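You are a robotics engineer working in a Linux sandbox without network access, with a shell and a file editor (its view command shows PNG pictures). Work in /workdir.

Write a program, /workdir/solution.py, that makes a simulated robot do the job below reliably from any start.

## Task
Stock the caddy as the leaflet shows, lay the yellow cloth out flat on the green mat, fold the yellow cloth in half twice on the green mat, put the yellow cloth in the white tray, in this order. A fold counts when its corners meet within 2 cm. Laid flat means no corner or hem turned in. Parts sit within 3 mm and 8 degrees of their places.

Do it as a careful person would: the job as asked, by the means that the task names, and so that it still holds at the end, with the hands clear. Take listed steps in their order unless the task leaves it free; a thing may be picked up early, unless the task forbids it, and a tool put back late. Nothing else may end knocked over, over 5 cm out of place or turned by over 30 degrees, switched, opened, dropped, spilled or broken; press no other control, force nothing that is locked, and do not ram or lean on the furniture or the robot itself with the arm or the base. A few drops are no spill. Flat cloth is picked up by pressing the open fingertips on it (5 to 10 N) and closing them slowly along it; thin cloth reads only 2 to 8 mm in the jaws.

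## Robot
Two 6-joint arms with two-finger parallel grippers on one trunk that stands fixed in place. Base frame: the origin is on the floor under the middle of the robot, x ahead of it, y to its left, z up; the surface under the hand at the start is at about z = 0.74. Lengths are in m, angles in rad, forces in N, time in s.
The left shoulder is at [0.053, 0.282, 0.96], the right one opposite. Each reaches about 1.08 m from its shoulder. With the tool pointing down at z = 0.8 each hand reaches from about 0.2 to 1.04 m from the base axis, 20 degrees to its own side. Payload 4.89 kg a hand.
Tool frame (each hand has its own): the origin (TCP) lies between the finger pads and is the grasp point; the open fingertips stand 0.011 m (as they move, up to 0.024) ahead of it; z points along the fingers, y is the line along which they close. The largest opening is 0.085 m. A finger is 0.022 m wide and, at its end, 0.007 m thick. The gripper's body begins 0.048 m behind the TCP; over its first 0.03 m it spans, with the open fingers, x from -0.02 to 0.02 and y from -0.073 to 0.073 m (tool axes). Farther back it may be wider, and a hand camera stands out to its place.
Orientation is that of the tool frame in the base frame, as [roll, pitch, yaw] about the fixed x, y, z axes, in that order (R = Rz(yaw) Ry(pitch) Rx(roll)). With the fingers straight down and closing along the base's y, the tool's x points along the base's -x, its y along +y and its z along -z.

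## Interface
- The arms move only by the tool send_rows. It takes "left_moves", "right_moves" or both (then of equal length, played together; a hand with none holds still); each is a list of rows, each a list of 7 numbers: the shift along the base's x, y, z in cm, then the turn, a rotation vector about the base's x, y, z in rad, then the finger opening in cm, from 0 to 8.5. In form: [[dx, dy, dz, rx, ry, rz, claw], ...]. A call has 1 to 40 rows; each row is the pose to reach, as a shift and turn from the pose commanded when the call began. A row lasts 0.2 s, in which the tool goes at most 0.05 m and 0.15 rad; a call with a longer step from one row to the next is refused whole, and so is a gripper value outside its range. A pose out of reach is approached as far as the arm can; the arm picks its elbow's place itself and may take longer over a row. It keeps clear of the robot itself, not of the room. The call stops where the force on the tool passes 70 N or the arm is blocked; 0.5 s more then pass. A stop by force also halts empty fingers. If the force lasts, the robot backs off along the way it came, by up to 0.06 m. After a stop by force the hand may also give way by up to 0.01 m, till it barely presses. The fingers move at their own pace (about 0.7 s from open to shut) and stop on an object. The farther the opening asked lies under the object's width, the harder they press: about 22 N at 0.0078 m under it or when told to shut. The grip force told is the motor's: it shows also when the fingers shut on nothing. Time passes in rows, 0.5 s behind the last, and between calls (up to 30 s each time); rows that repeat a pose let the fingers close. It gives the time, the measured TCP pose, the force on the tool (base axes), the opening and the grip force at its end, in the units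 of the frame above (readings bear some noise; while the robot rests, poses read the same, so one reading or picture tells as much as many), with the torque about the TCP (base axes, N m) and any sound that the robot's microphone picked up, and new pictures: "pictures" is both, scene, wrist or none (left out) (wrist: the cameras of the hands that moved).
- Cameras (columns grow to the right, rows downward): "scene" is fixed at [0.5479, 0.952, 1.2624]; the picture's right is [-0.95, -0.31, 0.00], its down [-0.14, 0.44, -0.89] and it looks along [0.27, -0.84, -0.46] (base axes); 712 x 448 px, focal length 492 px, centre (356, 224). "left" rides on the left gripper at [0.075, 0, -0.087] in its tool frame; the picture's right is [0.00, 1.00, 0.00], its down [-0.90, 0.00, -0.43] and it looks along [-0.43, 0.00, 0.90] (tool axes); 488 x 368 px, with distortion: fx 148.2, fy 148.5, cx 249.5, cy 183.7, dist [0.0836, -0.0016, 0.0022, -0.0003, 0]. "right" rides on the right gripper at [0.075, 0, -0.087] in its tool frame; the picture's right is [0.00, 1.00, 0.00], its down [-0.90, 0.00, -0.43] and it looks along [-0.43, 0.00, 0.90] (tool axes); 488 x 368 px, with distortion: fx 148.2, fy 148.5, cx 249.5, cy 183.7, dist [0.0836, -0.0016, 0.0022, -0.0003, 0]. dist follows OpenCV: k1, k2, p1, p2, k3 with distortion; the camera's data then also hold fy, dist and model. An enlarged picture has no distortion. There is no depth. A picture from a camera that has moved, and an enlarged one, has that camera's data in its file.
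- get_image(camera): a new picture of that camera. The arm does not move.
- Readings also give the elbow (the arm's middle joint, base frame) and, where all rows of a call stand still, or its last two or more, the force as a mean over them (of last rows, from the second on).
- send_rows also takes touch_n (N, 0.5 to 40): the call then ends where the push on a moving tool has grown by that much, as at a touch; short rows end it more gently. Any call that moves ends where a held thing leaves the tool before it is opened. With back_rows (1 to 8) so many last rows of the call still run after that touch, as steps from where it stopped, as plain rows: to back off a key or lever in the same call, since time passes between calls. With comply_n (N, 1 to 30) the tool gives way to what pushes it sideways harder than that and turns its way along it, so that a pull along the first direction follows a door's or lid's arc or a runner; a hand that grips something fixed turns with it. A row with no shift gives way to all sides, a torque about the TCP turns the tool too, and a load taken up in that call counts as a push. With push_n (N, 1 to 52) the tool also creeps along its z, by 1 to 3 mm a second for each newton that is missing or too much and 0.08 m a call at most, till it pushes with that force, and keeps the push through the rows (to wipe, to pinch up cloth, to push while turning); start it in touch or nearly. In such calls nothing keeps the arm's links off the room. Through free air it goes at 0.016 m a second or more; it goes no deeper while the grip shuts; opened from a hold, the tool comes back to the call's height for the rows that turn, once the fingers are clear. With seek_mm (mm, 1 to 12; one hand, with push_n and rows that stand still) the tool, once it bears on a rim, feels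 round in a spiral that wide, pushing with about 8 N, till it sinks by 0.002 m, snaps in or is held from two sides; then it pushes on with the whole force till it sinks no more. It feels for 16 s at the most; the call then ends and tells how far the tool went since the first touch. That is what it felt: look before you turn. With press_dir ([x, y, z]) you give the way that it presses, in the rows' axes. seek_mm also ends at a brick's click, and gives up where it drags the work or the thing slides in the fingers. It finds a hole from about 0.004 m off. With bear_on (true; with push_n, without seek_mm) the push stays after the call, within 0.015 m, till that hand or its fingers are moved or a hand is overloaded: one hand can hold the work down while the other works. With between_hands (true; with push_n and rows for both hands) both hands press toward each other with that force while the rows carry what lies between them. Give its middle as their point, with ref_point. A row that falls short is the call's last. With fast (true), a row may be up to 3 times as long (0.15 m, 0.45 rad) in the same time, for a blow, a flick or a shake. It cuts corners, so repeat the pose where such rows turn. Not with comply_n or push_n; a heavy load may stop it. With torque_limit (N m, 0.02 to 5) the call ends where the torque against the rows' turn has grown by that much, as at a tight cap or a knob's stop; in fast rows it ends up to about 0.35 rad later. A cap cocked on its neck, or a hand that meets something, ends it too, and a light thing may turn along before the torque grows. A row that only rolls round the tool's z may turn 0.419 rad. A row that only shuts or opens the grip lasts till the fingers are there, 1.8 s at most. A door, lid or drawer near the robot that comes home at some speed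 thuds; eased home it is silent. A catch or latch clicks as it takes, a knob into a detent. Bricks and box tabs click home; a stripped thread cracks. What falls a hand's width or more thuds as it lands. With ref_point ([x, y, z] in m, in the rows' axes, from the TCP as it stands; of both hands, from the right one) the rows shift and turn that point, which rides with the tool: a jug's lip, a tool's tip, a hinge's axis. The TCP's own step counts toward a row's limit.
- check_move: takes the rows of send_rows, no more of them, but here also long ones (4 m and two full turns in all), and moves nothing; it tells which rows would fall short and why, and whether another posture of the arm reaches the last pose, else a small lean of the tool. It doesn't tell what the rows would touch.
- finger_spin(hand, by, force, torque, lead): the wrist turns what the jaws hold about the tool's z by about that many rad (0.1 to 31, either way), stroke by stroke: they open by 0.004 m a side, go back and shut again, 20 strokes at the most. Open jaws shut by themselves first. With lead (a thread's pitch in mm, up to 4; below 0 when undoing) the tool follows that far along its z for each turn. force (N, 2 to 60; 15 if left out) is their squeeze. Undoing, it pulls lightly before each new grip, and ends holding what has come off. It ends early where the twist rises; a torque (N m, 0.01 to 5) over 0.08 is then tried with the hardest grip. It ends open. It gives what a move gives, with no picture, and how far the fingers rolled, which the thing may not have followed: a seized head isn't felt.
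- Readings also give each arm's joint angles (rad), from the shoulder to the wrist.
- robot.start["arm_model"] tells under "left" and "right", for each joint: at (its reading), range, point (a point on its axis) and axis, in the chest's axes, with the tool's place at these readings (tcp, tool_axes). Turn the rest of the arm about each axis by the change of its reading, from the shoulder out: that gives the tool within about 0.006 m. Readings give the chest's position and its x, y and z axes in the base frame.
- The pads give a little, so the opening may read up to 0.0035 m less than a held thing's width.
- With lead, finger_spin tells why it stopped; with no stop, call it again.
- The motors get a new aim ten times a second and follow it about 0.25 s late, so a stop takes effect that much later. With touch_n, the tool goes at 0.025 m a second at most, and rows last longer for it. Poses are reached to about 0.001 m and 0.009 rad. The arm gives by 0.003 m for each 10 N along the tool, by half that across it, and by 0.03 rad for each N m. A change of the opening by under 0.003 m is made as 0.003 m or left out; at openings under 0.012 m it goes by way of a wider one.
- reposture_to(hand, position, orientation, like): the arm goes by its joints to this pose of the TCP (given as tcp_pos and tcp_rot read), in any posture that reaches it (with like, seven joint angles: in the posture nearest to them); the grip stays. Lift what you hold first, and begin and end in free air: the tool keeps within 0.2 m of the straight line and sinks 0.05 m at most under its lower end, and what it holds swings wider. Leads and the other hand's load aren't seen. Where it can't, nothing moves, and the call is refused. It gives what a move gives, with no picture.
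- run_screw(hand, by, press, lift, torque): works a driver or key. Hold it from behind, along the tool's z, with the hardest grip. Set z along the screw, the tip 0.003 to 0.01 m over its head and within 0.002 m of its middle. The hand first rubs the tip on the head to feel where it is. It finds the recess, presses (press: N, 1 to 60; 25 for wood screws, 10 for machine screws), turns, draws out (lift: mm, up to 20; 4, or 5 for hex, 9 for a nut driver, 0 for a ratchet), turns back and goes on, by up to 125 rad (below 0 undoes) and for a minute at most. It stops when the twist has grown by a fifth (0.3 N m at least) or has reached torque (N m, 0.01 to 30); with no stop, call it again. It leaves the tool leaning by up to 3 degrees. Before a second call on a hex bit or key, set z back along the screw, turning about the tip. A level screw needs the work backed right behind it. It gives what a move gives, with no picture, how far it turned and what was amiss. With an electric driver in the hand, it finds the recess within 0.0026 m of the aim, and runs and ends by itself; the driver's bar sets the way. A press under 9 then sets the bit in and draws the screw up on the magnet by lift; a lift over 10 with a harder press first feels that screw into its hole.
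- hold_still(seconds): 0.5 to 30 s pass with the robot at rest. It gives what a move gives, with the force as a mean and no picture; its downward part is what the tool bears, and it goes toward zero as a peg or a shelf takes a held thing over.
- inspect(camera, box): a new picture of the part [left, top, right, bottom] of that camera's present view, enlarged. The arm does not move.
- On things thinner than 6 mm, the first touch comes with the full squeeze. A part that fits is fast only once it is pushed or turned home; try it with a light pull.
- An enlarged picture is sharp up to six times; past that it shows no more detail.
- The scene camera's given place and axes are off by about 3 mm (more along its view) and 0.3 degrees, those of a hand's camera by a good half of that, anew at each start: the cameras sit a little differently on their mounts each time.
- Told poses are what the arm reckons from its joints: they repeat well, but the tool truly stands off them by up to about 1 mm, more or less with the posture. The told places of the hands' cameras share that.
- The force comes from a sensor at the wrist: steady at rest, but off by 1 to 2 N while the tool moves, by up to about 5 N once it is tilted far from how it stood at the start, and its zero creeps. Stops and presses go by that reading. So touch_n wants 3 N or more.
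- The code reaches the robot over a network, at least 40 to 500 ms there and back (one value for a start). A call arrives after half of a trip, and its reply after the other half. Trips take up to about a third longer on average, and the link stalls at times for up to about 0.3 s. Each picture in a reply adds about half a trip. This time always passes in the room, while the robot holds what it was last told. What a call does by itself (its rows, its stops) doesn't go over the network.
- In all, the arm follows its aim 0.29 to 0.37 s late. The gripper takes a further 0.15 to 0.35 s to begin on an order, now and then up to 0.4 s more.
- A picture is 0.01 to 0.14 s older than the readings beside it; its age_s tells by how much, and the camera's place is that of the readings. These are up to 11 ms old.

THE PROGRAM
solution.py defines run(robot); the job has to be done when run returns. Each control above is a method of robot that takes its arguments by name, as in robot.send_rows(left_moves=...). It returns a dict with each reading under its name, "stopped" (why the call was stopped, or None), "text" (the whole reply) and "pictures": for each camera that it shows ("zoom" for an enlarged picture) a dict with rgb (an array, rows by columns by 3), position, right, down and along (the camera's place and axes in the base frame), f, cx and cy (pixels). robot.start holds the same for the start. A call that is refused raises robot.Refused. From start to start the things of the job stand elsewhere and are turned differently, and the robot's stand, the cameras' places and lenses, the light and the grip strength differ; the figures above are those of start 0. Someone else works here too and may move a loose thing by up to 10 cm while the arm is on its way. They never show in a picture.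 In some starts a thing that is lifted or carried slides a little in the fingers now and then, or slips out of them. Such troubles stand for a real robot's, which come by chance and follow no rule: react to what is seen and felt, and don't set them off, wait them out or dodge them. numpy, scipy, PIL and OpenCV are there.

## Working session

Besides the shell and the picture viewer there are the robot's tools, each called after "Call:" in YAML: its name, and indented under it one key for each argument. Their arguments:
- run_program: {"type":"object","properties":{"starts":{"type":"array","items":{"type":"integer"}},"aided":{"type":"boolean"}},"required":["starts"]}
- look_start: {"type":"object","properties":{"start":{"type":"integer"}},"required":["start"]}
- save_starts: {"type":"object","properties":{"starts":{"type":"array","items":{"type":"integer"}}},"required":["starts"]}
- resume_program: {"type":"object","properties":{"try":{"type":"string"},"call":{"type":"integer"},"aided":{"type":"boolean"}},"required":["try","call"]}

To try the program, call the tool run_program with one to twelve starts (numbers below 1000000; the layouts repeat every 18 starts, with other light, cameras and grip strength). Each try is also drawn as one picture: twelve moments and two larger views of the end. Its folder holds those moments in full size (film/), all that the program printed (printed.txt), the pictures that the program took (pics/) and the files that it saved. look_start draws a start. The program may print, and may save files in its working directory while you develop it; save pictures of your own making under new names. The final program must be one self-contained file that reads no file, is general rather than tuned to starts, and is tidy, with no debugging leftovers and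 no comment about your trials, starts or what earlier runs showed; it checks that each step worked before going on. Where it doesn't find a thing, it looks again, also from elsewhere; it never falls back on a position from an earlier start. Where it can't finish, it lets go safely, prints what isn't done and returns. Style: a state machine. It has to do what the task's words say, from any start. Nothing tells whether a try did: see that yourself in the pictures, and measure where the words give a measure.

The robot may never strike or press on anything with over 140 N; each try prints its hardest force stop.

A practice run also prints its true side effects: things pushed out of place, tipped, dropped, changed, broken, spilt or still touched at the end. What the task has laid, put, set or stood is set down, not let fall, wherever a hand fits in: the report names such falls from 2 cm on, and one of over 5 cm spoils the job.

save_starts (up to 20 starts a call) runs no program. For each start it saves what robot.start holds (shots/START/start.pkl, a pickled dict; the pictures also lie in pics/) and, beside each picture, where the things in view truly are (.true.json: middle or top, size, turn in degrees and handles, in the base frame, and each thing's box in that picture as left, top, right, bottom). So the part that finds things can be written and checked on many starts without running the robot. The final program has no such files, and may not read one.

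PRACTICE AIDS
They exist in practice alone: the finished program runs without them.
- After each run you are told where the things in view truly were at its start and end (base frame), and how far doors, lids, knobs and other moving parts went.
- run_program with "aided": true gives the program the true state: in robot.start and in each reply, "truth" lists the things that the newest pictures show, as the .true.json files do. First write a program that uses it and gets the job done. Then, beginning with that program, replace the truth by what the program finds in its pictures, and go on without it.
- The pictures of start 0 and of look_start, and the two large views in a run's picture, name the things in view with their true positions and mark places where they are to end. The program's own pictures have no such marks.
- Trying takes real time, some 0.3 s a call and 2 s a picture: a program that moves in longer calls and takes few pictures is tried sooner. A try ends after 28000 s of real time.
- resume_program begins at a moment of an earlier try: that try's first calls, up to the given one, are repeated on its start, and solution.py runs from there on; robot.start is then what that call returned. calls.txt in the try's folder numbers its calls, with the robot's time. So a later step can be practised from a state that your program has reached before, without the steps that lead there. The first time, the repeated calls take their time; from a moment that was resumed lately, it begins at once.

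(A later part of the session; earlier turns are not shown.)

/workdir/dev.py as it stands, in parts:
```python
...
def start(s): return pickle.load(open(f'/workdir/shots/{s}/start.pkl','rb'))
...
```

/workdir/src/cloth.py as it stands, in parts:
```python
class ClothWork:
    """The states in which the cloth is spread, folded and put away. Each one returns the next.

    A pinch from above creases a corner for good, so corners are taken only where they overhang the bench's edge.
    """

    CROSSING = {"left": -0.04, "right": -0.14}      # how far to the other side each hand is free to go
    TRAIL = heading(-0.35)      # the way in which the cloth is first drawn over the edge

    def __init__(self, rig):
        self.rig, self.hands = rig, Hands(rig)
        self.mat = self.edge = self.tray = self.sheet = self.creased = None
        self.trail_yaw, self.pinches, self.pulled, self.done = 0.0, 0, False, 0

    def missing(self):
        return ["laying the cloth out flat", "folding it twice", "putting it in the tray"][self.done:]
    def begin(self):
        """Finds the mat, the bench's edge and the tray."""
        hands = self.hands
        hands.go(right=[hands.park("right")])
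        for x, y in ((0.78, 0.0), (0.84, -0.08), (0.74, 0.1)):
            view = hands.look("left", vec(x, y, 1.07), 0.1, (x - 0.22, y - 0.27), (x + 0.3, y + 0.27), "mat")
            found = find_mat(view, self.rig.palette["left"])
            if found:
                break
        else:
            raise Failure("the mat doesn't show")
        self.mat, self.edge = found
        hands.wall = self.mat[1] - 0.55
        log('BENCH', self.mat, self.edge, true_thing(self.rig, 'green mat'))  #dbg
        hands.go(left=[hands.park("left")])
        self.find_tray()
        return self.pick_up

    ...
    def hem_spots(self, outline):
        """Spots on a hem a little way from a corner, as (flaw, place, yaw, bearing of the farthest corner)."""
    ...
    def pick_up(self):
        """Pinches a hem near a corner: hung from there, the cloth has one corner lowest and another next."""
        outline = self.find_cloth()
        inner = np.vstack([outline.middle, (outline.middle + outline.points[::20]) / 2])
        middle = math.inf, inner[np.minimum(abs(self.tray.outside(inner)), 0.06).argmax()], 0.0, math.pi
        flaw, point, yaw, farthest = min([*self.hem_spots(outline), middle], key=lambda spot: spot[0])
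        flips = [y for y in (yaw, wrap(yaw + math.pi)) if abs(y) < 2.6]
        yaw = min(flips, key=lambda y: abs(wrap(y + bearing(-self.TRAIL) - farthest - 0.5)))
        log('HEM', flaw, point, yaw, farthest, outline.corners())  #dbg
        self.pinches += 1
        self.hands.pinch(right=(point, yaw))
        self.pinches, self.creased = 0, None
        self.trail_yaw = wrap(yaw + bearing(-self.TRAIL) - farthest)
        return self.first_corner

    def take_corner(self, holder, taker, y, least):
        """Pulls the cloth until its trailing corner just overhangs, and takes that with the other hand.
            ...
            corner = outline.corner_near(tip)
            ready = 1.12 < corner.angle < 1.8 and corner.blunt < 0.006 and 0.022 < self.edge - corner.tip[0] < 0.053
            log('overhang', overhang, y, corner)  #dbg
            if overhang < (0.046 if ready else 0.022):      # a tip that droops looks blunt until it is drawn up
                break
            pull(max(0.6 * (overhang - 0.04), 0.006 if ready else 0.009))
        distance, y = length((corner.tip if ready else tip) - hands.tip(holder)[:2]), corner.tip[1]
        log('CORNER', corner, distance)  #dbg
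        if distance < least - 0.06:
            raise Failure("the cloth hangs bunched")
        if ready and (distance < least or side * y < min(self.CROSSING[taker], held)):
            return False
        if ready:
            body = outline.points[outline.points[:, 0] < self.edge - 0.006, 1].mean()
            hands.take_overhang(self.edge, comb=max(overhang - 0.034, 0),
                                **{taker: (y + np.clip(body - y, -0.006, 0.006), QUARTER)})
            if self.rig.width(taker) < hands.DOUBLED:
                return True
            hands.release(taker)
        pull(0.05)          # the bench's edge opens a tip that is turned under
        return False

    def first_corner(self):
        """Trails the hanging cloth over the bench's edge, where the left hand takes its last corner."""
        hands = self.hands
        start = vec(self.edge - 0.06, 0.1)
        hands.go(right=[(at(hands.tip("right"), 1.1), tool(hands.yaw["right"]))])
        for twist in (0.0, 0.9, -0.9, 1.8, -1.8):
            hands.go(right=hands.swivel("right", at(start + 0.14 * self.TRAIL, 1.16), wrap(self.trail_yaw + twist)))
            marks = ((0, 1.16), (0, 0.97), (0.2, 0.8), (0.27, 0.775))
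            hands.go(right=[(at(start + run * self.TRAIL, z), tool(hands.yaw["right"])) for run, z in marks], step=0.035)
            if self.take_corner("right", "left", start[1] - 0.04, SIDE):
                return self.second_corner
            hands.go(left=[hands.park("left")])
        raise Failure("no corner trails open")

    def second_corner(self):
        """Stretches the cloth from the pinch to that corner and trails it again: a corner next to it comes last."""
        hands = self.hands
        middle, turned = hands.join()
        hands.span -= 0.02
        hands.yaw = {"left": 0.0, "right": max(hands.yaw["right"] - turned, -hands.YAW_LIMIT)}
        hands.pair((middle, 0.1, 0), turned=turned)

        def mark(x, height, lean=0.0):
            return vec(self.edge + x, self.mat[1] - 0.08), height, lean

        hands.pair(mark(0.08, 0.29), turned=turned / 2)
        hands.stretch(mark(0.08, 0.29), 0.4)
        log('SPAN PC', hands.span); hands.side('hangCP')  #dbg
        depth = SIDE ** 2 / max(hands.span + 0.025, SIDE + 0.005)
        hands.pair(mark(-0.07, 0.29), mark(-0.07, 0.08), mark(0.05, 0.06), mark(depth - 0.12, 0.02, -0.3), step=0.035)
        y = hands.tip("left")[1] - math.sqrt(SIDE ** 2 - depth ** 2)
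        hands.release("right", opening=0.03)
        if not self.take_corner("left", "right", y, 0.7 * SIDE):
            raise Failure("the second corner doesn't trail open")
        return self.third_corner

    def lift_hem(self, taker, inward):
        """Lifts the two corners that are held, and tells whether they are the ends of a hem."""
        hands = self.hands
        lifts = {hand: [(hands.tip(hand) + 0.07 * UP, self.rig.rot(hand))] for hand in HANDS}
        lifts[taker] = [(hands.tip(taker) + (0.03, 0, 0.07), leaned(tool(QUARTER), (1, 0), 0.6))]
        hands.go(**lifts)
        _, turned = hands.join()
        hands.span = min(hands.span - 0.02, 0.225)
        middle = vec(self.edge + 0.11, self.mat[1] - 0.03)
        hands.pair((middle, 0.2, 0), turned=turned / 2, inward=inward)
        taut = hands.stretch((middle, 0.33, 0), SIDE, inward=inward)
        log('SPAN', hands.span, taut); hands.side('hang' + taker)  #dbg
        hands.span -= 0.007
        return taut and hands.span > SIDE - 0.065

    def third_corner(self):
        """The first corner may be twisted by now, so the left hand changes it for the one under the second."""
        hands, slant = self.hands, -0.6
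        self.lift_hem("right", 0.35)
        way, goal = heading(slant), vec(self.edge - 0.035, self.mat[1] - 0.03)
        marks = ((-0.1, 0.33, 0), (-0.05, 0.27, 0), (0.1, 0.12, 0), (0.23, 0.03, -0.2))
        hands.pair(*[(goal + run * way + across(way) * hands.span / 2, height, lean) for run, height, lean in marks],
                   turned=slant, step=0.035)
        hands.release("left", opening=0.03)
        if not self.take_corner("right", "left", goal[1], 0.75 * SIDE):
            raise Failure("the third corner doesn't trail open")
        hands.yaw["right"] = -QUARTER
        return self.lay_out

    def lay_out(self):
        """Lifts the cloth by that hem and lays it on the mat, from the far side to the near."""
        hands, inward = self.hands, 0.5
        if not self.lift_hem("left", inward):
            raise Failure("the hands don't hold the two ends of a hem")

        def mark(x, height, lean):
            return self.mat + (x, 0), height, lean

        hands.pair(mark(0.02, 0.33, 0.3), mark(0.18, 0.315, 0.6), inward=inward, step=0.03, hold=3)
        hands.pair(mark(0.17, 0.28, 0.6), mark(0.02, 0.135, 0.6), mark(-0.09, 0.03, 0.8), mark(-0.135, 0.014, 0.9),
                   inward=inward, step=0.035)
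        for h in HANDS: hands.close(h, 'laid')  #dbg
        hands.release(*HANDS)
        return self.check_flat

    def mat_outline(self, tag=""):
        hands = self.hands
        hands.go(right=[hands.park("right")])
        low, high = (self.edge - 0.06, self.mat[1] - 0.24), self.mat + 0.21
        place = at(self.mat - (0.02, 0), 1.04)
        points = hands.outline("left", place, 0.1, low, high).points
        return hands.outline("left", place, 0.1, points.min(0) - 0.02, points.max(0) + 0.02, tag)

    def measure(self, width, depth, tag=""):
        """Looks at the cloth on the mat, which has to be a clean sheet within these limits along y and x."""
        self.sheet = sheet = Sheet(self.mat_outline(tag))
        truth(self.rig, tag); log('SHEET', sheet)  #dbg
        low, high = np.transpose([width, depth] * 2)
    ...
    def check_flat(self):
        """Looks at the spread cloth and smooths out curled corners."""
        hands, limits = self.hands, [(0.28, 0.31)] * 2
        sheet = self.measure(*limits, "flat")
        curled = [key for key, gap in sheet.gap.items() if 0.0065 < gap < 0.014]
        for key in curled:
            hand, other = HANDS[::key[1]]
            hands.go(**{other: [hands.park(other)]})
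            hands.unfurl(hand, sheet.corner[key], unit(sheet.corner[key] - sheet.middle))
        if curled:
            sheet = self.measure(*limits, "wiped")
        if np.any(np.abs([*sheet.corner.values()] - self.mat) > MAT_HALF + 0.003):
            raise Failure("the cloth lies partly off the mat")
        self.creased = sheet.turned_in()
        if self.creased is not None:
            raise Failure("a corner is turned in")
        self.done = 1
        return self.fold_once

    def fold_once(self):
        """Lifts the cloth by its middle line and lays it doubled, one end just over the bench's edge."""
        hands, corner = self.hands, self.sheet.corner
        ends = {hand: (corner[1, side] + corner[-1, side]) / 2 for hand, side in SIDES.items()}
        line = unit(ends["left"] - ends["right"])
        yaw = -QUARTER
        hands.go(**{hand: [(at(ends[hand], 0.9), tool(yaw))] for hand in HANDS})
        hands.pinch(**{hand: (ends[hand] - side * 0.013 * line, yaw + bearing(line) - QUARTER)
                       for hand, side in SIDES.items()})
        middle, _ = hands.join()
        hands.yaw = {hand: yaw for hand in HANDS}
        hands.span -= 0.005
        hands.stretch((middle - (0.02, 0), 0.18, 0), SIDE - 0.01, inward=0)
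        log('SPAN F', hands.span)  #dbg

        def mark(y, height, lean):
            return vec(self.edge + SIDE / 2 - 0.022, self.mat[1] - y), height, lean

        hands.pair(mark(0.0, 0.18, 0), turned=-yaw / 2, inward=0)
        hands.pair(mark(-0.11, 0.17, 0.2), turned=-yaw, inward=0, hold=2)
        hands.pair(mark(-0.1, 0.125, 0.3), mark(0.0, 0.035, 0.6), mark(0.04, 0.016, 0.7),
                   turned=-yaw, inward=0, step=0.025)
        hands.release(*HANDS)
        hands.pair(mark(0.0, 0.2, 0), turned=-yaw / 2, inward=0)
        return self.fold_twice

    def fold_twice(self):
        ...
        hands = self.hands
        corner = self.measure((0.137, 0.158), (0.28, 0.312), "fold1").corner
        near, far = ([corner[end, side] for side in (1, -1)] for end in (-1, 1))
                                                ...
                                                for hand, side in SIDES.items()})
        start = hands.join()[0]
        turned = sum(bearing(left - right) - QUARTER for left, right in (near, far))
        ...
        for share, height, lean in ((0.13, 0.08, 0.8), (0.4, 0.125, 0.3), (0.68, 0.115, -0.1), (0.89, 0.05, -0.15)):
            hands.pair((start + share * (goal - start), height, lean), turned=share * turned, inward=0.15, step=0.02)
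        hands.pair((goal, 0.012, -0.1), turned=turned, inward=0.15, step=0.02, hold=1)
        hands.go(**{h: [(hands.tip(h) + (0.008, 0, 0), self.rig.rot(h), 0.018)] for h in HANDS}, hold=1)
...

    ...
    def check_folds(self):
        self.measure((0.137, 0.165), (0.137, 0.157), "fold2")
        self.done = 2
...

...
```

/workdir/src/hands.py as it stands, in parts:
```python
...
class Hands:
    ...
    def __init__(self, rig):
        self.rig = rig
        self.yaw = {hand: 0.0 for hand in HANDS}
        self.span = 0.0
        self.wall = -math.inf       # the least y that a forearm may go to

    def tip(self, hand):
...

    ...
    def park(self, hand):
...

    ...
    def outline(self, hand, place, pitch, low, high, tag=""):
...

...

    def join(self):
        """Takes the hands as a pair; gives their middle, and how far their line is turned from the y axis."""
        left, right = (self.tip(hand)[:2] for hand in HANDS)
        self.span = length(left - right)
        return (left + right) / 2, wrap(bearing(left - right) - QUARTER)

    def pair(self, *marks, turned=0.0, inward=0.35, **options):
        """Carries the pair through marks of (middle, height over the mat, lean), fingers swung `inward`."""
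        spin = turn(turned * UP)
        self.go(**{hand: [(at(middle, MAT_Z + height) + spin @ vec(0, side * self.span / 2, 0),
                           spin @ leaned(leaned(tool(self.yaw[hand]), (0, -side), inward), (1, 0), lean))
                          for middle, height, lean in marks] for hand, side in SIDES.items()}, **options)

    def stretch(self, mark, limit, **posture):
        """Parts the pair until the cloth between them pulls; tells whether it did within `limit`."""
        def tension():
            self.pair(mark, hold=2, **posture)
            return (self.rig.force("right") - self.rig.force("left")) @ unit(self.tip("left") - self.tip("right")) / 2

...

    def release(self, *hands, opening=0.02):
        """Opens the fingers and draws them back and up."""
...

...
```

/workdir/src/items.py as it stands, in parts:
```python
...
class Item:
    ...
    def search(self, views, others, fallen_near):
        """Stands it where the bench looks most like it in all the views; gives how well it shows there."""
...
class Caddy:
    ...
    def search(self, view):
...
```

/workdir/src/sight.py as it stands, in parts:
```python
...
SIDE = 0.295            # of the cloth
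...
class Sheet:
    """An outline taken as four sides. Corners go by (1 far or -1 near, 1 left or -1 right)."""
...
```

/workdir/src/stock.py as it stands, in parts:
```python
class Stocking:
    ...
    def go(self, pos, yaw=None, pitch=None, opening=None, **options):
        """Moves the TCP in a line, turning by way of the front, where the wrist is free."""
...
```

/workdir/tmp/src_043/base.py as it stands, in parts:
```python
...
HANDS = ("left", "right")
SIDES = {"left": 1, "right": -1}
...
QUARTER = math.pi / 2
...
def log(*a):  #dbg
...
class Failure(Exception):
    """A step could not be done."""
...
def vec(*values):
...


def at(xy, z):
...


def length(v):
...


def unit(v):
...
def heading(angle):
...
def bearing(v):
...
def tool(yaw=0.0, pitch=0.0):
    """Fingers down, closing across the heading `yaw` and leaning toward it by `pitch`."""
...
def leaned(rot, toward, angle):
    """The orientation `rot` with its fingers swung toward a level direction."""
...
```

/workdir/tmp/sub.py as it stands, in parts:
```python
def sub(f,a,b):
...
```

View /workdir/tmp/m.png

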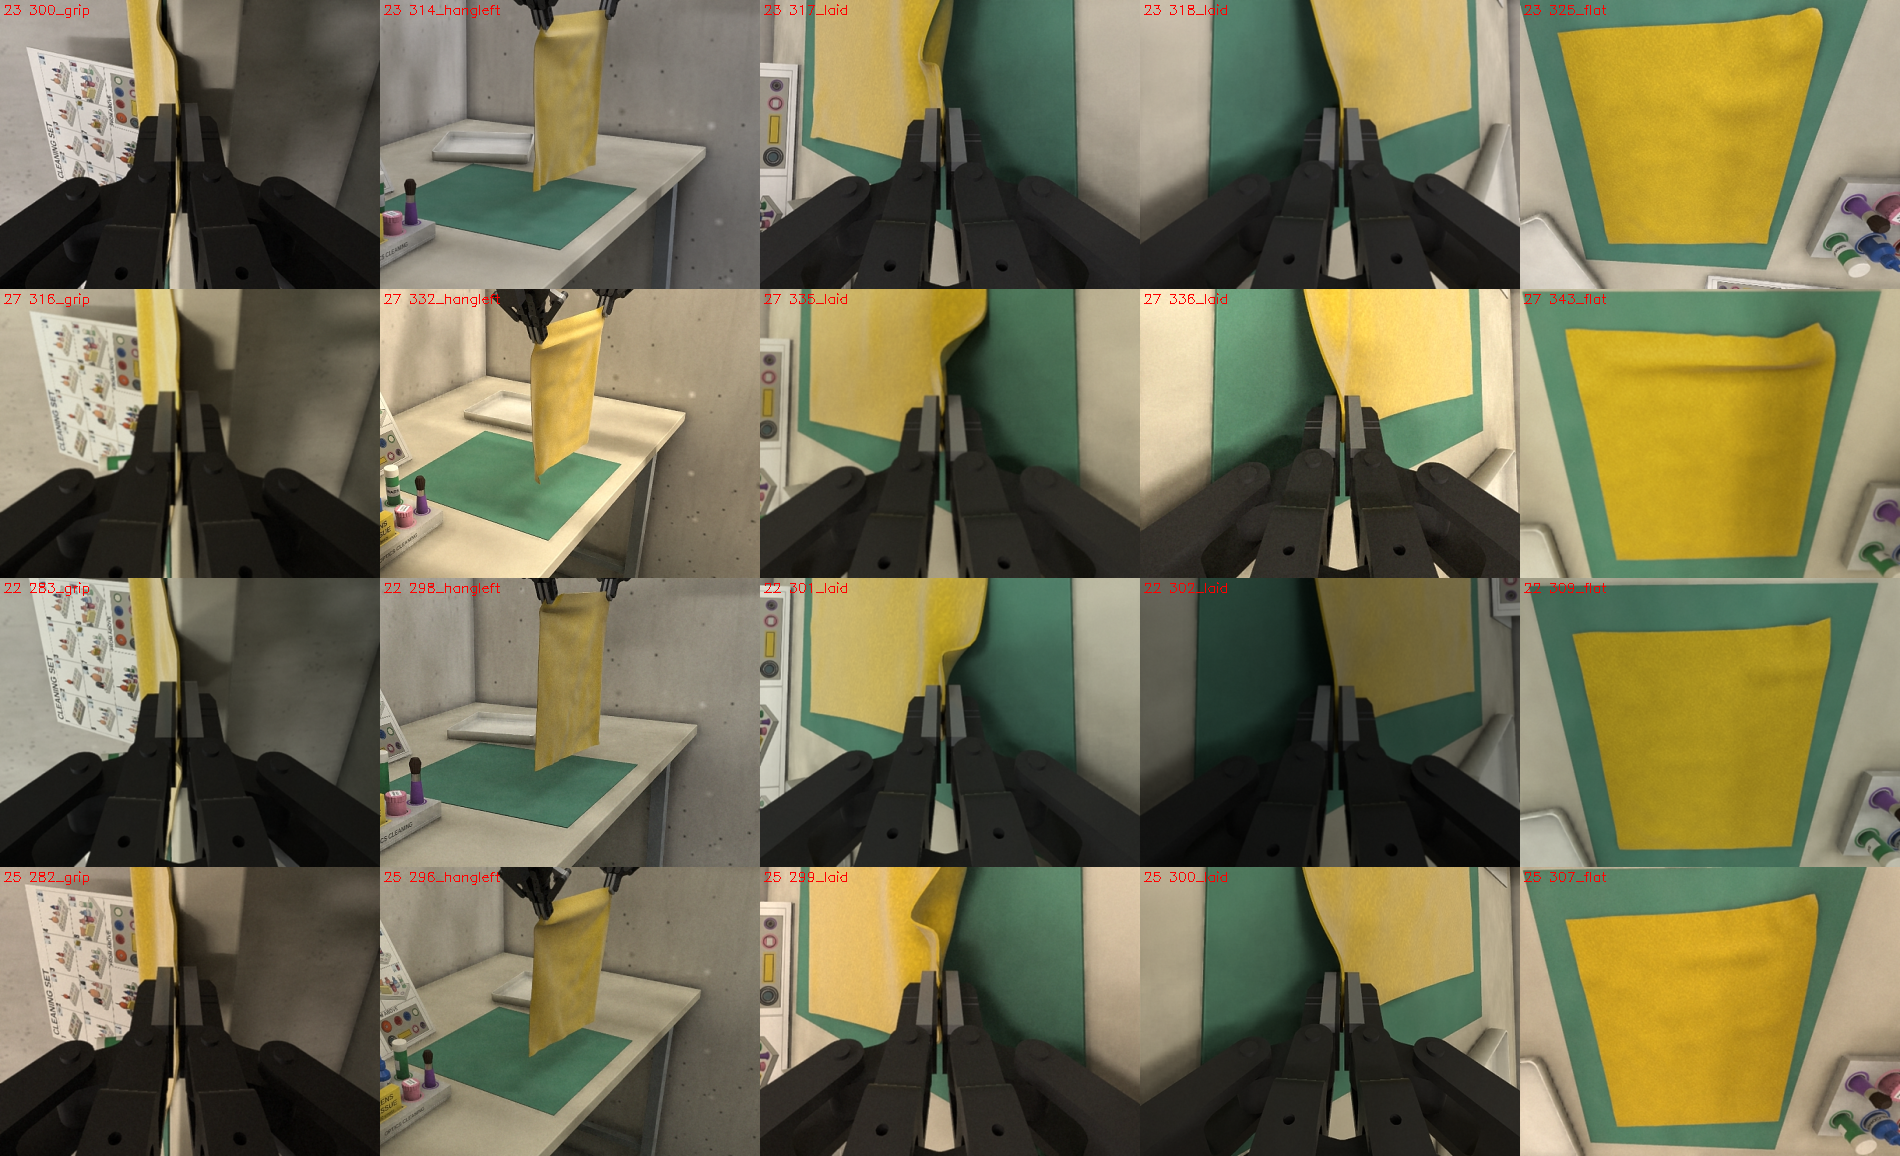

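```bash
cd /workdir && cat > tmp/hb.py <<'E'
import re,sys,numpy as np,ast,math
run=sys.argv[1]
for s in sys.argv[2].split(','):
    L=open(f'runs/{run}_start{s}/log.txt').read().split('\n')
    pos={}; st=''; out=[]; first=None
    for l in L:
        if l.startswith('STATE'): st=l.split()[1]; first=None
        if l.startswith('BENCH'): m=[float(x) for x in re.findall(r'-?\d+\.?\d*',l)[:3]]; mat=np.array(m[:2]); edge=m[2]
        if l.startswith('  #'):
            for h,p in re.findall(r'([lr]):(\[.*?\])',l): pos[h]=np.array(ast.literal_eval(p))
        if l.startswith('overhang') and first is None: first=(float(l.split()[1]),float(l.split()[2]),pos['l' if st=='second_corner' else 'r'].copy())
        if l.startswith('CORNER') and st in('second_corner','third_corner'):
            m=re.search(r'\[ *(-?[\d.]+) +(-?[\d.]+) *\]',l); tip=np.array([float(m[1]),float(m[2])])
            h=pos['l' if st=='second_corner' else 'r'][:2]
            out.append(f"{st[:3]} first(o{first[0]*1000:.0f} y{(first[1]-mat[1])*1000:.0f} h{(first[2][0]-edge)*1000:.0f},{(first[2][1]-mat[1])*1000:.0f}) tip y{(tip[1]-mat[1])*1000:.0f} h({(h[0]-edge)*1000:.0f},{(h[1]-mat[1])*1000:.0f}) b{math.atan2(*(h-tip)[::-1]):.2f}")
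        if l.startswith('RES flat'): out.append(re.search(r'\[[^]]*\]',l)[0]); print(s,mat.round(2),' | '.join(out[-3:])); out=[]
E
python3 tmp/hb.py 044 19,21,22,23,24,25,26,27,28,29
```

```text
19 [ 0.87 -0.02] sec first(o71 y-104 h112,108) tip y37 h(233,152) b0.39 | thi first(o58 y-20 h154,-169) tip y-93 h(214,-203) b-0.40 | [293, 294, 297, 298, 416, 420]
19 [ 0.87 -0.02] sec first(o61 y-70 h121,101) tip y11 h(172,141) b0.54 | thi first(o72 y-29 h154,-170) tip y-122 h(228,-202) b-0.29 | [290, 293, 296, 297, 415, 417]
19 [ 0.87 -0.02] sec first(o57 y-121 h110,110) tip y-68 h(144,153) b0.85 | thi first(o63 y-11 h154,-170) tip y-63 h(203,-202) b-0.51 | [279, 296, 296, 298, 408, 419]
21 [ 0.82 -0.07] sec first(o68 y-85 h112,108) tip y30 h(196,153) b0.48 | thi first(o69 y-23 h154,-170) tip y-118 h(226,-203) b-0.30 | [286, 290, 293, 298, 412, 414]
21 [ 0.82 -0.07] sec first(o78 y-79 h121,99) tip y86 h(247,153) b0.23 | thi first(o69 y-24 h154,-170) tip y-103 h(218,-202) b-0.36 | [287, 291, 292, 293, 405, 417]
22 [ 0.82 -0.07] sec first(o75 y-79 h114,107) tip y73 h(238,153) b0.27 | thi first(o56 y-26 h154,-170) tip y-104 h(218,-203) b-0.36 | [290, 296, 297, 297, 416, 418]
22 [ 0.82 -0.07] sec first(o80 y-81 h115,105) tip y95 h(251,154) b0.19 | thi first(o62 y-23 h154,-170) tip y-119 h(226,-206) b-0.31 | [291, 294, 295, 297, 413, 420]
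22 [ 0.82 -0.07] sec first(o74 y-96 h117,104) tip y73 h(249,153) b0.27 | thi first(o62 y-24 h154,-170) tip y-119 h(224,-205) b-0.31 | [287, 295, 297, 298, 414, 418]
22 [ 0.82 -0.07] sec first(o62 y-96 h120,102) tip y37 h(226,153) b0.40 | thi first(o66 y-39 h153,-170) tip y-123 h(219,-199) b-0.28 | [287, 290, 293, 293, 410, 412]
23 [ 0.87 -0.07] sec first(o72 y-93 h112,108) tip y42 h(224,153) b0.39 | thi first(o53 y-2 h154,-169) tip y-118 h(226,-215) b-0.35 | [285, 291, 297, 298, 409, 419]
23 [ 0.87 -0.07] sec first(o69 y-78 h110,111) tip y84 h(238,153) b0.24 | thi first(o63 y-36 h154,-170) tip y-88 h(211,-199) b-0.41 | [284, 286, 287, 291, 389, 422]
23 [ 0.87 -0.07] sec first(o77 y-83 h114,106) tip y86 h(245,154) b0.23 | thi first(o68 y-38 h154,-170) tip y-119 h(229,-205) b-0.30 | [288, 293, 294, 296, 412, 417]
23 [ 0.87 -0.07] sec first(o64 y-76 h108,112) tip y84 h(256,155) b0.24 | thi first(o65 y-49 h154,-170) tip y-122 h(216,-198) b-0.28 | [277, 284, 293, 294, 399, 412]
23 [ 0.87 -0.07] sec first(o69 y-99 h121,101) tip y40 h(231,154) b0.39 | thi first(o72 y-30 h153,-170) tip y-117 h(223,-202) b-0.31 | [284, 292, 293, 294, 403, 419]
24 [ 0.87 -0.02] sec first(o72 y-94 h117,105) tip y35 h(217,154) b0.42 | thi first(o51 y-0 h154,-169) tip y-119 h(235,-218) b-0.36 | [291, 296, 296, 296, 415, 420]
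24 [ 0.87 -0.02] sec first(o67 y-100 h130,95) tip y32 h(220,153) b0.42 | thi first(o74 y-31 h154,-170) tip y-124 h(226,-203) b-0.28 | [290, 292, 295, 297, 412, 418]
24 [ 0.87 -0.02] sec first(o61 y-75 h111,109) tip y43 h(199,153) b0.43 | thi first(o39 y-14 h154,-170) tip y-13 h(154,-170) b-0.68 | [291, 295, 296, 296, 414, 419]
25 [ 0.87 -0.02] sec first(o69 y-99 h122,100) tip y18 h(214,153) b0.48 | thi first(o54 y-25 h153,-169) tip y-82 h(208,-202) b-0.44 | [286, 293, 297, 299, 410, 421]
25 [ 0.87 -0.02] sec first(o65 y-94 h133,92) tip y46 h(236,153) b0.36 | thi first(o57 y-13 h154,-170) tip y-120 h(226,-205) b-0.30 | [285, 294, 295, 299, 413, 416]
25 [ 0.87 -0.02] sec first(o63 y-55 h114,106) tip y38 h(179,153) b0.48 | thi first(o49 y-17 h154,-170) tip y-121 h(234,-218) b-0.35 | [285, 291, 295, 296, 410, 416]
26 [ 0.82 -0.07] sec first(o72 y-96 h118,103) tip y28 h(217,153) b0.44 | thi first(o57 y-23 h154,-170) tip y-107 h(221,-204) b-0.34 | [294, 296, 297, 297, 419, 419]
26 [ 0.82 -0.07] sec first(o67 y-88 h132,92) tip y55 h(238,153) b0.33 | thi first(o70 y-31 h154,-169) tip y-124 h(230,-204) b-0.28 | [290, 291, 292, 297, 412, 415]
27 [0.87 0.03] sec first(o66 y-105 h105,116) tip y6 h(209,153) b0.52 | thi first(o55 y-7 h154,-170) tip y-83 h(208,-204) b-0.44 | [273, 284, 296, 297, 393, 420]
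27 [0.87 0.03] sec first(o32 y-122 h137,91) tip y-128 h(145,103) b0.92 | thi first(o56 y3 h154,-170) tip y-66 h(200,-202) b-0.50 | [280, 284, 294, 297, 400, 417]
27 [0.87 0.03] sec first(o46 y-42 h124,98) tip y-34 h(130,103) b0.65 | thi first(o31 y-11 h154,-170) tip y-13 h(154,-170) b-0.69 | [282, 284, 284, 285, 389, 414]
27 [0.87 0.03] sec first(o55 y-94 h117,104) tip y-32 h(159,146) b0.72 | thi first(o67 y-15 h154,-170) tip y-84 h(211,-202) b-0.43 | [268, 282, 291, 291, 383, 417]
28 [ 0.87 -0.07] sec first(o37 y-115 h125,97) tip y-115 h(125,97) b0.91 | thi first(o51 y-3 h154,-169) tip y-68 h(205,-203) b-0.49 | [290, 296, 297, 298, 417, 419]
28 [ 0.87 -0.07] sec first(o57 y-71 h129,95) tip y-12 h(168,126) b0.57 | thi first(o58 y-19 h154,-169) tip y-42 h(188,-192) b-0.56 | [287, 293, 294, 295, 410, 418]
29 [ 0.82 -0.02] sec first(o77 y-87 h119,103) tip y83 h(253,154) b0.23 | thi first(o54 y-34 h153,-170) tip y-98 h(225,-211) b-0.41 | [285, 294, 295, 295, 406, 420]
29 [ 0.82 -0.02] sec first(o75 y-84 h120,102) tip y84 h(245,153) b0.23 | thi first(o59 y-14 h153,-169) tip y-84 h(211,-204) b-0.43 | [276, 287, 294, 294, 396, 418]
```

```bash
cd /workdir && for d in runs/041_start* runs/037_start*; do if grep -q "RES fold2" $d/log.txt; then echo $d; grep -E "^(RES (fold|grip|tow|let|pat|tray)|SHEET|OVER|TOWGRIP|INTRAY|EDGE .*right.*)" $d/log.txt | tail -12 | cut -c1-210; fi; done
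```

```text
runs/041_start1
SHEET Sheet([ 0.772 -0.001] L[150. 296. 145. 294.] b[2.8, 2.5, 2.4, 3.4] a[88, 88, 98, 89] r0.8)
OVER [0.0214 0.0174]
EDGE {'left': 0.0022, 'right': 0.0022} 1.1 0.0
RES fold2 [3, 5, 6, 6, 7, 9] [[0.91, 0.071, 0.745], [0.919, 0.073, 0.747], [0.916, 0.074, 0.748], [0.916, 0.071, 0.743]] 0.25 0.765
SHEET Sheet([0.849 0.   ] L[150. 142. 152. 150.] b[2.7, 2.2, 4.1, 2.6] a[90, 90, 83, 88] r0.8)
TOWGRIP 0.0037 0.44
RES grip [3, 5, 8, 9, 9, 12] [[0.908, 0.07, 0.745], [0.918, 0.065, 0.748], [0.916, 0.067, 0.749], [0.913, 0.071, 0.743]] 0.23 0.769
RES tow [4, 4, 5, 6, 8, 9] [[0.975, -0.253, 0.747], [0.979, -0.246, 0.75], [0.977, -0.251, 0.75], [0.974, -0.25, 0.745]] 0.24 0.772
RES let [4, 4, 5, 6, 8, 9] [[0.975, -0.253, 0.747], [0.979, -0.246, 0.75], [0.977, -0.251, 0.75], [0.974, -0.25, 0.745]] 0.25 0.772
RES pat [4, 4, 6, 6, 9, 9] [[0.975, -0.253, 0.747], [0.979, -0.246, 0.75], [0.976, -0.251, 0.75], [0.973, -0.25, 0.745]] 0.25 0.763
RES tray [4, 4, 6, 6, 9, 9] [[0.975, -0.253, 0.747], [0.979, -0.246, 0.75], [0.976, -0.251, 0.75], [0.973, -0.25, 0.745]] 0.25 0.764
INTRAY -0.0068 0.0206 (0.15132571756839752, 0.1515081226825714)
runs/041_start15
SHEET Sheet([ 0.728 -0.002] L[147. 293. 148. 295.] b[3.0, 3.0, 1.8, 2.7] a[85, 87, 94, 86] r0.5)
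OVER [0.0183 0.0153]
EDGE {'left': 0.0024, 'right': 0.0024} 1.1 0.0
RES fold2 [5, 5, 5, 7, 8, 8] [[0.864, 0.071, 0.745], [0.871, 0.073, 0.747], [0.867, 0.074, 0.75], [0.869, 0.071, 0.743]] 0.27 0.76
SHEET Sheet([0.802 0.001] L[151. 149. 151. 153.] b[3.4, 2.0, 3.2, 2.1] a[87, 90, 91, 91] r0.4)
TOWGRIP 0.0045 0.2
RES grip [4, 5, 5, 6, 7, 7] [[0.858, 0.067, 0.745], [0.865, 0.066, 0.747], [0.859, 0.067, 0.749], [0.862, 0.068, 0.743]] 0.21 0.776
RES tow [2, 4, 5, 5, 6, 7] [[0.915, -0.283, 0.747], [0.918, -0.28, 0.749], [0.915, -0.286, 0.75], [0.915, -0.284, 0.745]] 0.2 0.777
RES let [2, 4, 5, 6, 6, 7] [[0.915, -0.282, 0.747], [0.918, -0.278, 0.749], [0.915, -0.284, 0.751], [0.915, -0.282, 0.745]] 0.23 0.78
RES pat [2, 4, 5, 5, 6, 7] [[0.915, -0.282, 0.747], [0.917, -0.279, 0.749], [0.915, -0.284, 0.752], [0.915, -0.282, 0.745]] 0.23 0.77
RES tray [2, 4, 5, 5, 6, 7] [[0.915, -0.282, 0.747], [0.917, -0.279, 0.749], [0.915, -0.284, 0.752], [0.915, -0.282, 0.745]] 0.24 0.772
INTRAY -0.0172 0.0206 (0.151708722114563, 0.15877923369407654)
runs/041_start4
SHEET Sheet([ 0.725 -0.05 ] L[148. 291. 147. 294.] b[2.6, 3.4, 2.1, 3.0] a[87, 86, 97, 87] r0.6)
OVER [0.0184 0.0153]
EDGE {'left': 0.0024, 'right': 0.0024} 1.1 0.0
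RES fold2 [5, 5, 5, 5, 7, 7] [[0.862, 0.023, 0.745], [0.869, 0.024, 0.747], [0.864, 0.024, 0.749], [0.867, 0.023, 0.743]] 0.25 0.759
SHEET Sheet([ 0.799 -0.048] L[149. 149. 150. 152.] b[2.1, 2.4, 4.0, 3.1] a[86, 89, 88, 88] r0.6)
TOWGRIP 0.004 0.38
RES grip [3, 4, 5, 5, 6, 7] [[0.859, 0.019, 0.745], [0.864, 0.02, 0.747], [0.858, 0.02, 0.748], [0.863, 0.02, 0.743]] 0.21 0.776
RES tow [2, 3, 5, 8, 9, 9] [[0.949, -0.301, 0.748], [0.951, -0.301, 0.749], [0.948, -0.309, 0.75], [0.948, -0.301, 0.745]] 0.22 0.777
RES let [3, 4, 6, 8, 9, 10] [[0.947, -0.3, 0.748], [0.95, -0.299, 0.75], [0.947, -0.307, 0.751], [0.947, -0.299, 0.745]] 0.24 0.773
RES pat [3, 4, 6, 8, 9, 10] [[0.947, -0.3, 0.748], [0.95, -0.299, 0.75], [0.947, -0.307, 0.751], [0.947, -0.299, 0.745]] 0.26 0.762
RES tray [3, 4, 6, 8, 9, 10] [[0.947, -0.3, 0.748], [0.95, -0.299, 0.75], [0.947, -0.307, 0.751], [0.947, -0.299, 0.745]] 0.26 0.763
INTRAY -0.0142 0.0212 (0.14979498088359833, 0.15473665297031403)
runs/041_start5
SHEET Sheet([ 0.771 -0.05 ] L[149. 297. 145. 293.] b[2.9, 3.4, 2.2, 2.7] a[81, 89, 102, 96] r0.9)
OVER [0.0214 0.0197]
EDGE {'left': 0.0023, 'right': 0.0023} 1.1 0.0
RES fold2 [5, 11, 12, 15, 16, 16] [[0.925, 0.019, 0.746], [0.909, 0.021, 0.745], [0.914, 0.021, 0.743], [0.921, 0.019, 0.756]] 0.27 0.764
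SHEET Sheet([ 0.851 -0.05 ] L[148. 146. 152. 147.] b[2.7, 3.3, 3.3, 2.9] a[89, 85, 90, 84] r0.9)
TOWGRIP 0.0043 0.64
RES grip [6, 11, 12, 14, 15, 19] [[0.926, 0.013, 0.745], [0.908, 0.018, 0.746], [0.913, 0.018, 0.743], [0.914, 0.013, 0.754]] 0.22 0.772
RES tow [6, 10, 13, 15, 18, 20] [[0.997, -0.291, 0.75], [0.99, -0.31, 0.749], [0.989, -0.306, 0.745], [0.996, -0.305, 0.756]] 0.22 0.777
RES let [6, 12, 14, 15, 16, 19] [[0.997, -0.291, 0.746], [0.989, -0.308, 0.749], [0.989, -0.304, 0.745], [0.995, -0.302, 0.757]] 0.24 0.777
RES pat [5, 12, 14, 15, 16, 19] [[0.997, -0.291, 0.746], [0.989, -0.308, 0.748], [0.989, -0.304, 0.745], [0.995, -0.302, 0.757]] 0.25 0.767
RES tray [6, 12, 14, 15, 16, 19] [[0.997, -0.291, 0.746], [0.989, -0.308, 0.749], [0.989, -0.304, 0.745], [0.995, -0.302, 0.757]] 0.25 0.77
INTRAY -0.0047 0.0207 (0.156867116689682, 0.15291287004947662)
runs/041_start8
SHEET Sheet([ 0.728 -0.049] L[147. 294. 147. 295.] b[2.5, 1.7, 2.6, 2.2] a[87, 89, 94, 89] r0.7)
OVER [0.0181 0.0146]
EDGE {'left': 0.0025, 'right': 0.0025} 1.1 0.0
RES fold2 [5, 8, 9, 10, 12, 14] [[0.864, 0.025, 0.746], [0.877, 0.022, 0.749], [0.866, 0.023, 0.754], [0.868, 0.023, 0.745]] 0.26 0.761
SHEET Sheet([ 0.806 -0.048] L[147. 151. 150. 151.] b[3.1, 4.4, 3.4, 2.0] a[85, 80, 87, 91] r0.6)
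TOWGRIP 0.0047 0.14
RES grip [3, 8, 9, 10, 10, 13] [[0.86, 0.022, 0.745], [0.871, 0.016, 0.747], [0.862, 0.017, 0.752], [0.863, 0.021, 0.745]] 0.21 0.779
RES tow [2, 9, 10, 11, 12, 12] [[0.888, -0.329, 0.747], [0.897, -0.322, 0.75], [0.894, -0.332, 0.753], [0.889, -0.329, 0.745]] 0.21 0.781
RES let [1, 11, 11, 11, 12, 12] [[0.887, -0.327, 0.747], [0.895, -0.32, 0.751], [0.893, -0.331, 0.755], [0.887, -0.326, 0.746]] 0.25 0.773
RES pat [2, 11, 11, 11, 12, 13] [[0.887, -0.327, 0.748], [0.895, -0.32, 0.751], [0.893, -0.331, 0.756], [0.887, -0.326, 0.746]] 0.25 0.764
RES tray [2, 11, 11, 11, 12, 13] [[0.887, -0.327, 0.748], [0.895, -0.32, 0.751], [0.893, -0.331, 0.756], [0.887, -0.326, 0.746]] 0.25 0.766
INTRAY -0.022 0.0214 (0.15799522399902344, 0.15499985218048096)
runs/037_start14
SHEET Sheet([ 0.822 -0.074] L[298. 297. 293. 297.] b4.7 r0.4)
RES fold1 [4, 5, 287, 289, 292, 294] [[0.862, 0.022, 0.745], [0.573, 0.022, 0.732], [0.575, 0.02, 0.729], [0.867, 0.023, 0.743]] 0.5 0.749
SHEET Sheet([ 0.72  -0.049] L[149. 294. 147. 296.] b3.9 r0.6)
OVER [0.0197 0.019 ]
EDGE {'left': 0.0024, 'right': 0.0024}
RES fold2 [3, 4, 5, 9, 10, 11] [[0.867, 0.021, 0.745], [0.868, 0.023, 0.748], [0.859, 0.023, 0.75], [0.867, 0.023, 0.743]] 0.27 0.756
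SHEET Sheet([ 0.794 -0.048] L[150. 149. 152. 148.] b3.2 r0.7)
TOWGRIP 0.004 0.32
RES grip [4, 4, 5, 9, 11, 12] [[0.864, 0.016, 0.745], [0.863, 0.018, 0.748], [0.854, 0.018, 0.749], [0.864, 0.019, 0.743]] 0.22 0.78
RES tow [3, 6, 8, 10, 14, 14] [[0.901, -0.33, 0.747], [0.905, -0.333, 0.75], [0.905, -0.343, 0.75], [0.899, -0.331, 0.745]] 0.22 0.777
RES tray [2, 7, 8, 10, 15, 15] [[0.899, -0.328, 0.747], [0.904, -0.331, 0.75], [0.904, -0.341, 0.752], [0.898, -0.329, 0.745]] 0.25 0.774
INTRAY -0.024 0.0208 (0.1616828739643097, 0.15238520503044128)
runs/037_start4
SHEET Sheet([ 0.819 -0.069] L[294. 295. 293. 298.] b3.8 r0.8)
RES fold1 [2, 22, 284, 286, 291, 293] [[0.867, 0.025, 0.744], [0.583, 0.012, 0.75], [0.576, 0.021, 0.731], [0.869, 0.024, 0.743]] 0.5 0.75
SHEET Sheet([ 0.723 -0.045] L[149. 295. 148. 296.] b7.3 r0.5)
OVER [0.0197 0.0168]
EDGE {'left': 0.0024, 'right': 0.0024}
RES fold2 [2, 12, 14, 16, 17, 19] [[0.868, 0.023, 0.745], [0.858, 0.016, 0.747], [0.86, 0.025, 0.76], [0.869, 0.024, 0.743]] 0.25 0.76
SHEET Sheet([ 0.797 -0.044] L[152. 150. 151. 148.] b3.2 r1.0)
TOWGRIP 0.0035 0.38
RES grip [2, 14, 14, 16, 19, 21] [[0.865, 0.022, 0.745], [0.854, 0.014, 0.746], [0.856, 0.018, 0.761], [0.865, 0.022, 0.743]] 0.23 0.777
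RES tow [2, 14, 14, 16, 19, 19] [[0.95, -0.305, 0.746], [0.96, -0.315, 0.748], [0.952, -0.315, 0.762], [0.949, -0.307, 0.745]] 0.22 0.777
RES tray [2, 13, 14, 15, 20, 20] [[0.949, -0.303, 0.746], [0.959, -0.313, 0.748], [0.953, -0.314, 0.762], [0.949, -0.305, 0.745]] 0.25 0.777
INTRAY -0.0146 0.021 (0.15986573696136475, 0.1509999930858612)
runs/037_start6
SHEET Sheet([ 0.869 -0.025] L[295. 297. 295. 297.] b4.5 r1.0)
RES fold1 [4, 5, 288, 291, 292, 294] [[0.911, 0.069, 0.745], [0.621, 0.071, 0.728], [0.624, 0.071, 0.725], [0.915, 0.072, 0.743]] 0.51 0.748
SHEET Sheet([ 0.769 -0.001] L[150. 291. 145. 289.] b5.5 r0.8)
OVER [0.0201 0.0164]
EDGE {'left': 0.0028, 'right': 0.0023}
RES fold2 [2, 4, 5, 5, 6, 8] [[0.913, 0.068, 0.745], [0.914, 0.07, 0.746], [0.911, 0.07, 0.75], [0.915, 0.072, 0.743]] 0.27 0.759
SHEET Sheet([ 0.841 -0.   ] L[149. 148. 151. 150.] b3.7 r0.5)
TOWGRIP 0.0037 0.48
RES grip [4, 5, 6, 7, 8, 10] [[0.907, 0.068, 0.745], [0.909, 0.064, 0.746], [0.904, 0.065, 0.75], [0.909, 0.071, 0.743]] 0.23 0.772
RES tow [4, 5, 5, 5, 9, 9] [[0.969, -0.293, 0.747], [0.974, -0.292, 0.748], [0.972, -0.295, 0.751], [0.966, -0.292, 0.745]] 0.23 0.775
RES tray [4, 4, 5, 5, 9, 9] [[0.968, -0.292, 0.747], [0.973, -0.291, 0.749], [0.971, -0.294, 0.751], [0.965, -0.291, 0.745]] 0.25 0.775
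INTRAY -0.0051 0.0208 (0.1591920554637909, 0.1478547602891922)
```

```bash
cd /workdir && mkdir -p tmp/src_044 && cp src/*.py tmp/src_044/ && cat > tmp/e1.py <<'E'
import sys; sys.path.insert(0,'tmp')
from sub import sub
# per-hand inward
sub('hands','''        self.yaw = {hand: 0.0 for hand in HANDS}
        self.span = 0.0
''','''        self.yaw = {hand: 0.0 for hand in HANDS}
        self.inward = {hand: 0.0 for hand in HANDS}     # how far the fingers of a pair swing toward each other
        self.span = 0.0
''')
sub('hands','''    def join(self):
        """Takes the hands as a pair; gives their middle, and how far their line is turned from the y axis."""
        left, right = (self.tip(hand)[:2] for hand in HANDS)
        self.span = length(left - right)
''','''    def join(self, *inward):
        """Takes the hands as a pair; gives their middle, and how far their line is turned from the y axis."""
        left, right = (self.tip(hand)[:2] for hand in HANDS)
        self.span, self.inward = length(left - right), dict(zip(HANDS, inward))
''')
sub('hands','''    def pair(self, *marks, turned=0.0, inward=0.35, **options):
        """Carries the pair through marks of (middle, height over the mat, lean), fingers swung `inward`."""''','''    def pair(self, *marks, turned=0.0, **options):
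        """Carries the pair through marks of (middle, height over the mat, lean)."""''')
sub('hands','(0, -side), inward), (1, 0), lean))','(0, -side), self.inward[hand]), (1, 0), lean))')
sub('hands','def stretch(self, mark, limit, **posture):','def stretch(self, mark, limit):')
sub('hands','self.pair(mark, hold=2, **posture)','self.pair(mark, hold=2)')

sub('cloth','''    CROSSING = {"left": -0.04, "right": -0.14}      # how far to the other side each hand is free to go
''','')
sub('cloth','''        self.trail_yaw, self.pinches, self.pulled, self.done = 0.0, 0, False, 0
''','''        self.trail_yaw, self.pinches, self.pulled, self.done = 0.0, 0, False, 0
        self.slant = {}     # for each hand, the angle between its fingers and the hem that trailed its corner
''')
sub('cloth','''        flaw, point, yaw, farthest = min([*self.hem_spots(outline), middle], key=lambda spot: spot[0])
''','''        spots = sorted(self.hem_spots(outline), key=lambda spot: spot[0]) or [middle]
        flaw, point, yaw, farthest = spots[3 * (self.pinches // 2) % len(spots)]
''')
sub('cloth','''        self.pinches, self.creased = 0, None
''','''        self.creased = None
''')
sub('cloth','''        if distance < least - 0.06:
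            raise Failure("the cloth hangs bunched")
        if ready and (distance < least or side * y < min(self.CROSSING[taker], held)):
            return False
''','''        if distance < least - 0.025:
            raise Failure("the cloth hangs bunched")
        if ready and (distance < least or side * (y - hands.tip(holder)[1]) < -0.11):
            return False
''')
sub('cloth','''        if ready:
            body =''','''        if ready:
            self.slant[taker] = abs(bearing(hands.tip(holder)[:2] - corner.tip))
            log('SLANT', self.slant[taker])  #dbg
            body =''')
sub('cloth','''            marks = ((0, 1.16), (0, 0.97), (0.2, 0.8), (0.27, 0.775))
            hands.go(right=[(at(start + run * self.TRAIL, z), tool(hands.yaw["right"])) for run, z in marks], step=0.035)
            if self.take_corner("right", "left", start[1] - 0.04, SIDE):
''','''            marks = ((0, 1.16, 0), (0, 0.97, 0), (0.2, 0.8, 0.3), (0.27, 0.775, 0.6))
            hands.go(right=[(at(start + run * self.TRAIL, z), leaned(tool(hands.yaw["right"]), (0, 1), lean))
                            for run, z, lean in marks], step=0.035)
            if self.take_corner("right", "left", start[1] - 0.04, SIDE):
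                self.pinches = 0
''')
sub('cloth','''        middle, turned = hands.join()
        hands.span -= 0.02
''','''        middle, turned = hands.join(0.35, 0.35)
        hands.span -= 0.02
''')
sub('cloth','''        hands.pair((middle, 0.1, 0), turned=turned)
''','''        turned = min(turned, 1.2)
        hands.pair((middle, 0.1, 0), turned=turned)
''')
sub('cloth','def lift_hem(self, taker, inward):','def lift_hem(self, taker, *inward):')
sub('cloth','''        _, turned = hands.join()
''','''        _, turned = hands.join(*inward)
''')
sub('cloth','''turned=turned / 2, inward=inward)
        taut = hands.stretch((middle, 0.33, 0), SIDE, inward=inward)''','''turned=turned / 2)
        taut = hands.stretch((middle, 0.33, 0), SIDE)''')
sub('cloth','''        hands, slant = self.hands, -0.6
        self.lift_hem("right", 0.35)
        way, goal = heading(slant), vec(self.edge - 0.035, self.mat[1] - 0.03)
        marks = ((-0.1, 0.33, 0), (-0.05, 0.27, 0), (0.1, 0.12, 0), (0.23, 0.03, -0.2))
''','''        hands, slant = self.hands, -0.9
        self.lift_hem("right", 0.35, 0.35)
        way, goal = heading(slant), vec(self.edge - 0.042, self.mat[1])
        marks = ((-0.06, 0.33, 0), (-0.01, 0.27, 0), (0.14, 0.12, 0), (0.275, 0.03, -0.2))
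''')
sub('cloth','''        hands, inward = self.hands, 0.5
        if not self.lift_hem("left", inward):
''','''        hands = self.hands
        if not self.lift_hem("left", *np.clip((QUARTER - self.slant["left"], self.slant["right"]), 0.5, 0.8)):
''')
sub('cloth','''mark(0.18, 0.315, 0.6), inward=inward, step''','''mark(0.18, 0.315, 0.6), step''')
sub('cloth','''mark(-0.09, 0.03, 0.8), mark(-0.135, 0.014, 0.9),
                   inward=inward, step=0.035)''','''mark(-0.09, 0.03, 0.75), mark(-0.135, 0.014, 0.8),
                   step=0.035)''')
sub('cloth','''    def mat_outline(self, tag=""):
        hands = self.hands
        hands.go(right=[hands.park("right")])
        low, high = (self.edge - 0.06, self.mat[1] - 0.24), self.mat + 0.21
        place = at(self.mat - (0.02, 0), 1.04)
        points = hands.outline("left", place, 0.1, low, high).points
        return hands.outline("left", place, 0.1, points.min(0) - 0.02, points.max(0) + 0.02, tag)

    def measure(self, width, depth, tag=""):
        """Looks at the cloth on the mat, which has to be a clean sheet within these limits along y and x."""
        self.sheet = sheet = Sheet(self.mat_outline(tag))
''','''    def measure(self, x, width, depth, tag=""):
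        """Looks at the cloth on the mat around `x`. It has to be a clean sheet within these limits along y and x."""
        hands, place = self.hands, vec(x - 0.03, self.mat[1], 1.04)
        hands.go(right=[hands.park("right")])
        points = hands.outline("left", place, 0.1, (self.edge - 0.06, self.mat[1] - 0.24), self.mat + 0.21).points
        self.sheet = sheet = Sheet(hands.outline("left", place, 0.1, points.min(0) - 0.02, points.max(0) + 0.02, tag))
''')
sub('cloth','''        hands, limits = self.hands, [(0.28, 0.31)] * 2
''','''        hands, limits = self.hands, (self.mat[0], (0.28, 0.31), (0.28, 0.31))
''')
sub('cloth','''        ends = {hand: (corner[1, side] + corner[-1, side]) / 2 for hand, side in SIDES.items()}
''','''        half = self.sheet.lengths[::2].mean() / 2       # from the far corners, as slack gathers at the near ones
        ends = {hand: corner[1, side] + half * unit(corner[-1, side] - corner[1, side]) for hand, side in SIDES.items()}
''')
sub('cloth','''        middle, _ = hands.join()
''','''        middle, _ = hands.join(0, 0)
''')
sub('cloth','SIDE - 0.01, inward=0)','SIDE - 0.01)')
sub('cloth','''turned=-yaw / 2, inward=0)
        hands.pair(mark(-0.11, 0.17, 0.2), turned=-yaw, inward=0, hold=2)
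        hands.pair(mark(-0.1, 0.125, 0.3), mark(0.0, 0.035, 0.6), mark(0.04, 0.016, 0.7),
                   turned=-yaw, inward=0, step=0.025)
        hands.release(*HANDS)
        hands.pair(mark(0.0, 0.2, 0), turned=-yaw / 2, inward=0)''','''turned=-yaw / 2)
        hands.pair(mark(-0.11, 0.17, 0.2), turned=-yaw, hold=2)
        hands.pair(mark(-0.1, 0.125, 0.3), mark(0.0, 0.035, 0.6), mark(0.04, 0.016, 0.7), turned=-yaw, step=0.025)
        hands.release(*HANDS)
        hands.pair(mark(0.0, 0.2, 0), turned=-yaw / 2)''')
sub('cloth','self.measure((0.137, 0.158), (0.28, 0.312), "fold1")','self.measure(self.edge + 0.12, (0.137, 0.158), (0.28, 0.312), "fold1")')
sub('cloth','start = hands.join()[0]','start = hands.join(0.15, 0.15)[0]')
sub('cloth','turned=share * turned, inward=0.15, step','turned=share * turned, step')
sub('cloth','turned=turned, inward=0.15, step','turned=turned, step')
sub('cloth','self.measure((0.137, 0.165), (0.137, 0.157), "fold2")','self.measure(self.edge + 0.2, (0.137, 0.165), (0.137, 0.157), "fold2")')
E
python3 tmp/e1.py; grep -n "inward" src/cloth.py; grep -n "held" src/cloth.py; cat tmp/sub.py
```

```text
69:                    inward, yaw = way * across(along), wrap(bearing(along) - QUARTER, math.pi)
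70:                    point = point + (0.013 + 0.004 * (self.pinches % 3)) * inward
78:                               bearing(0.75 * along + inward))
179:    def lift_hem(self, taker, *inward):
185:        _, turned = hands.join(*inward)
102:        held = side * hands.tip(holder)[1]
111:            place = vec(self.edge - 0.09, side * max(side * y + 0.02, min(held + 0.1, -0.02)), 0.87)
180:        """Lifts the two corners that are held, and tells whether they are the ends of a hem."""
383:        """Trails what is still held over the bench's edge onto the mat, and clears the hands away."""
def sub(f,a,b):
    f='src/'+f+'.py'; s=open(f).read(); assert s.count(a)==1,(f,a,s.count(a)); open(f,'w').write(s.replace(a,b))
```

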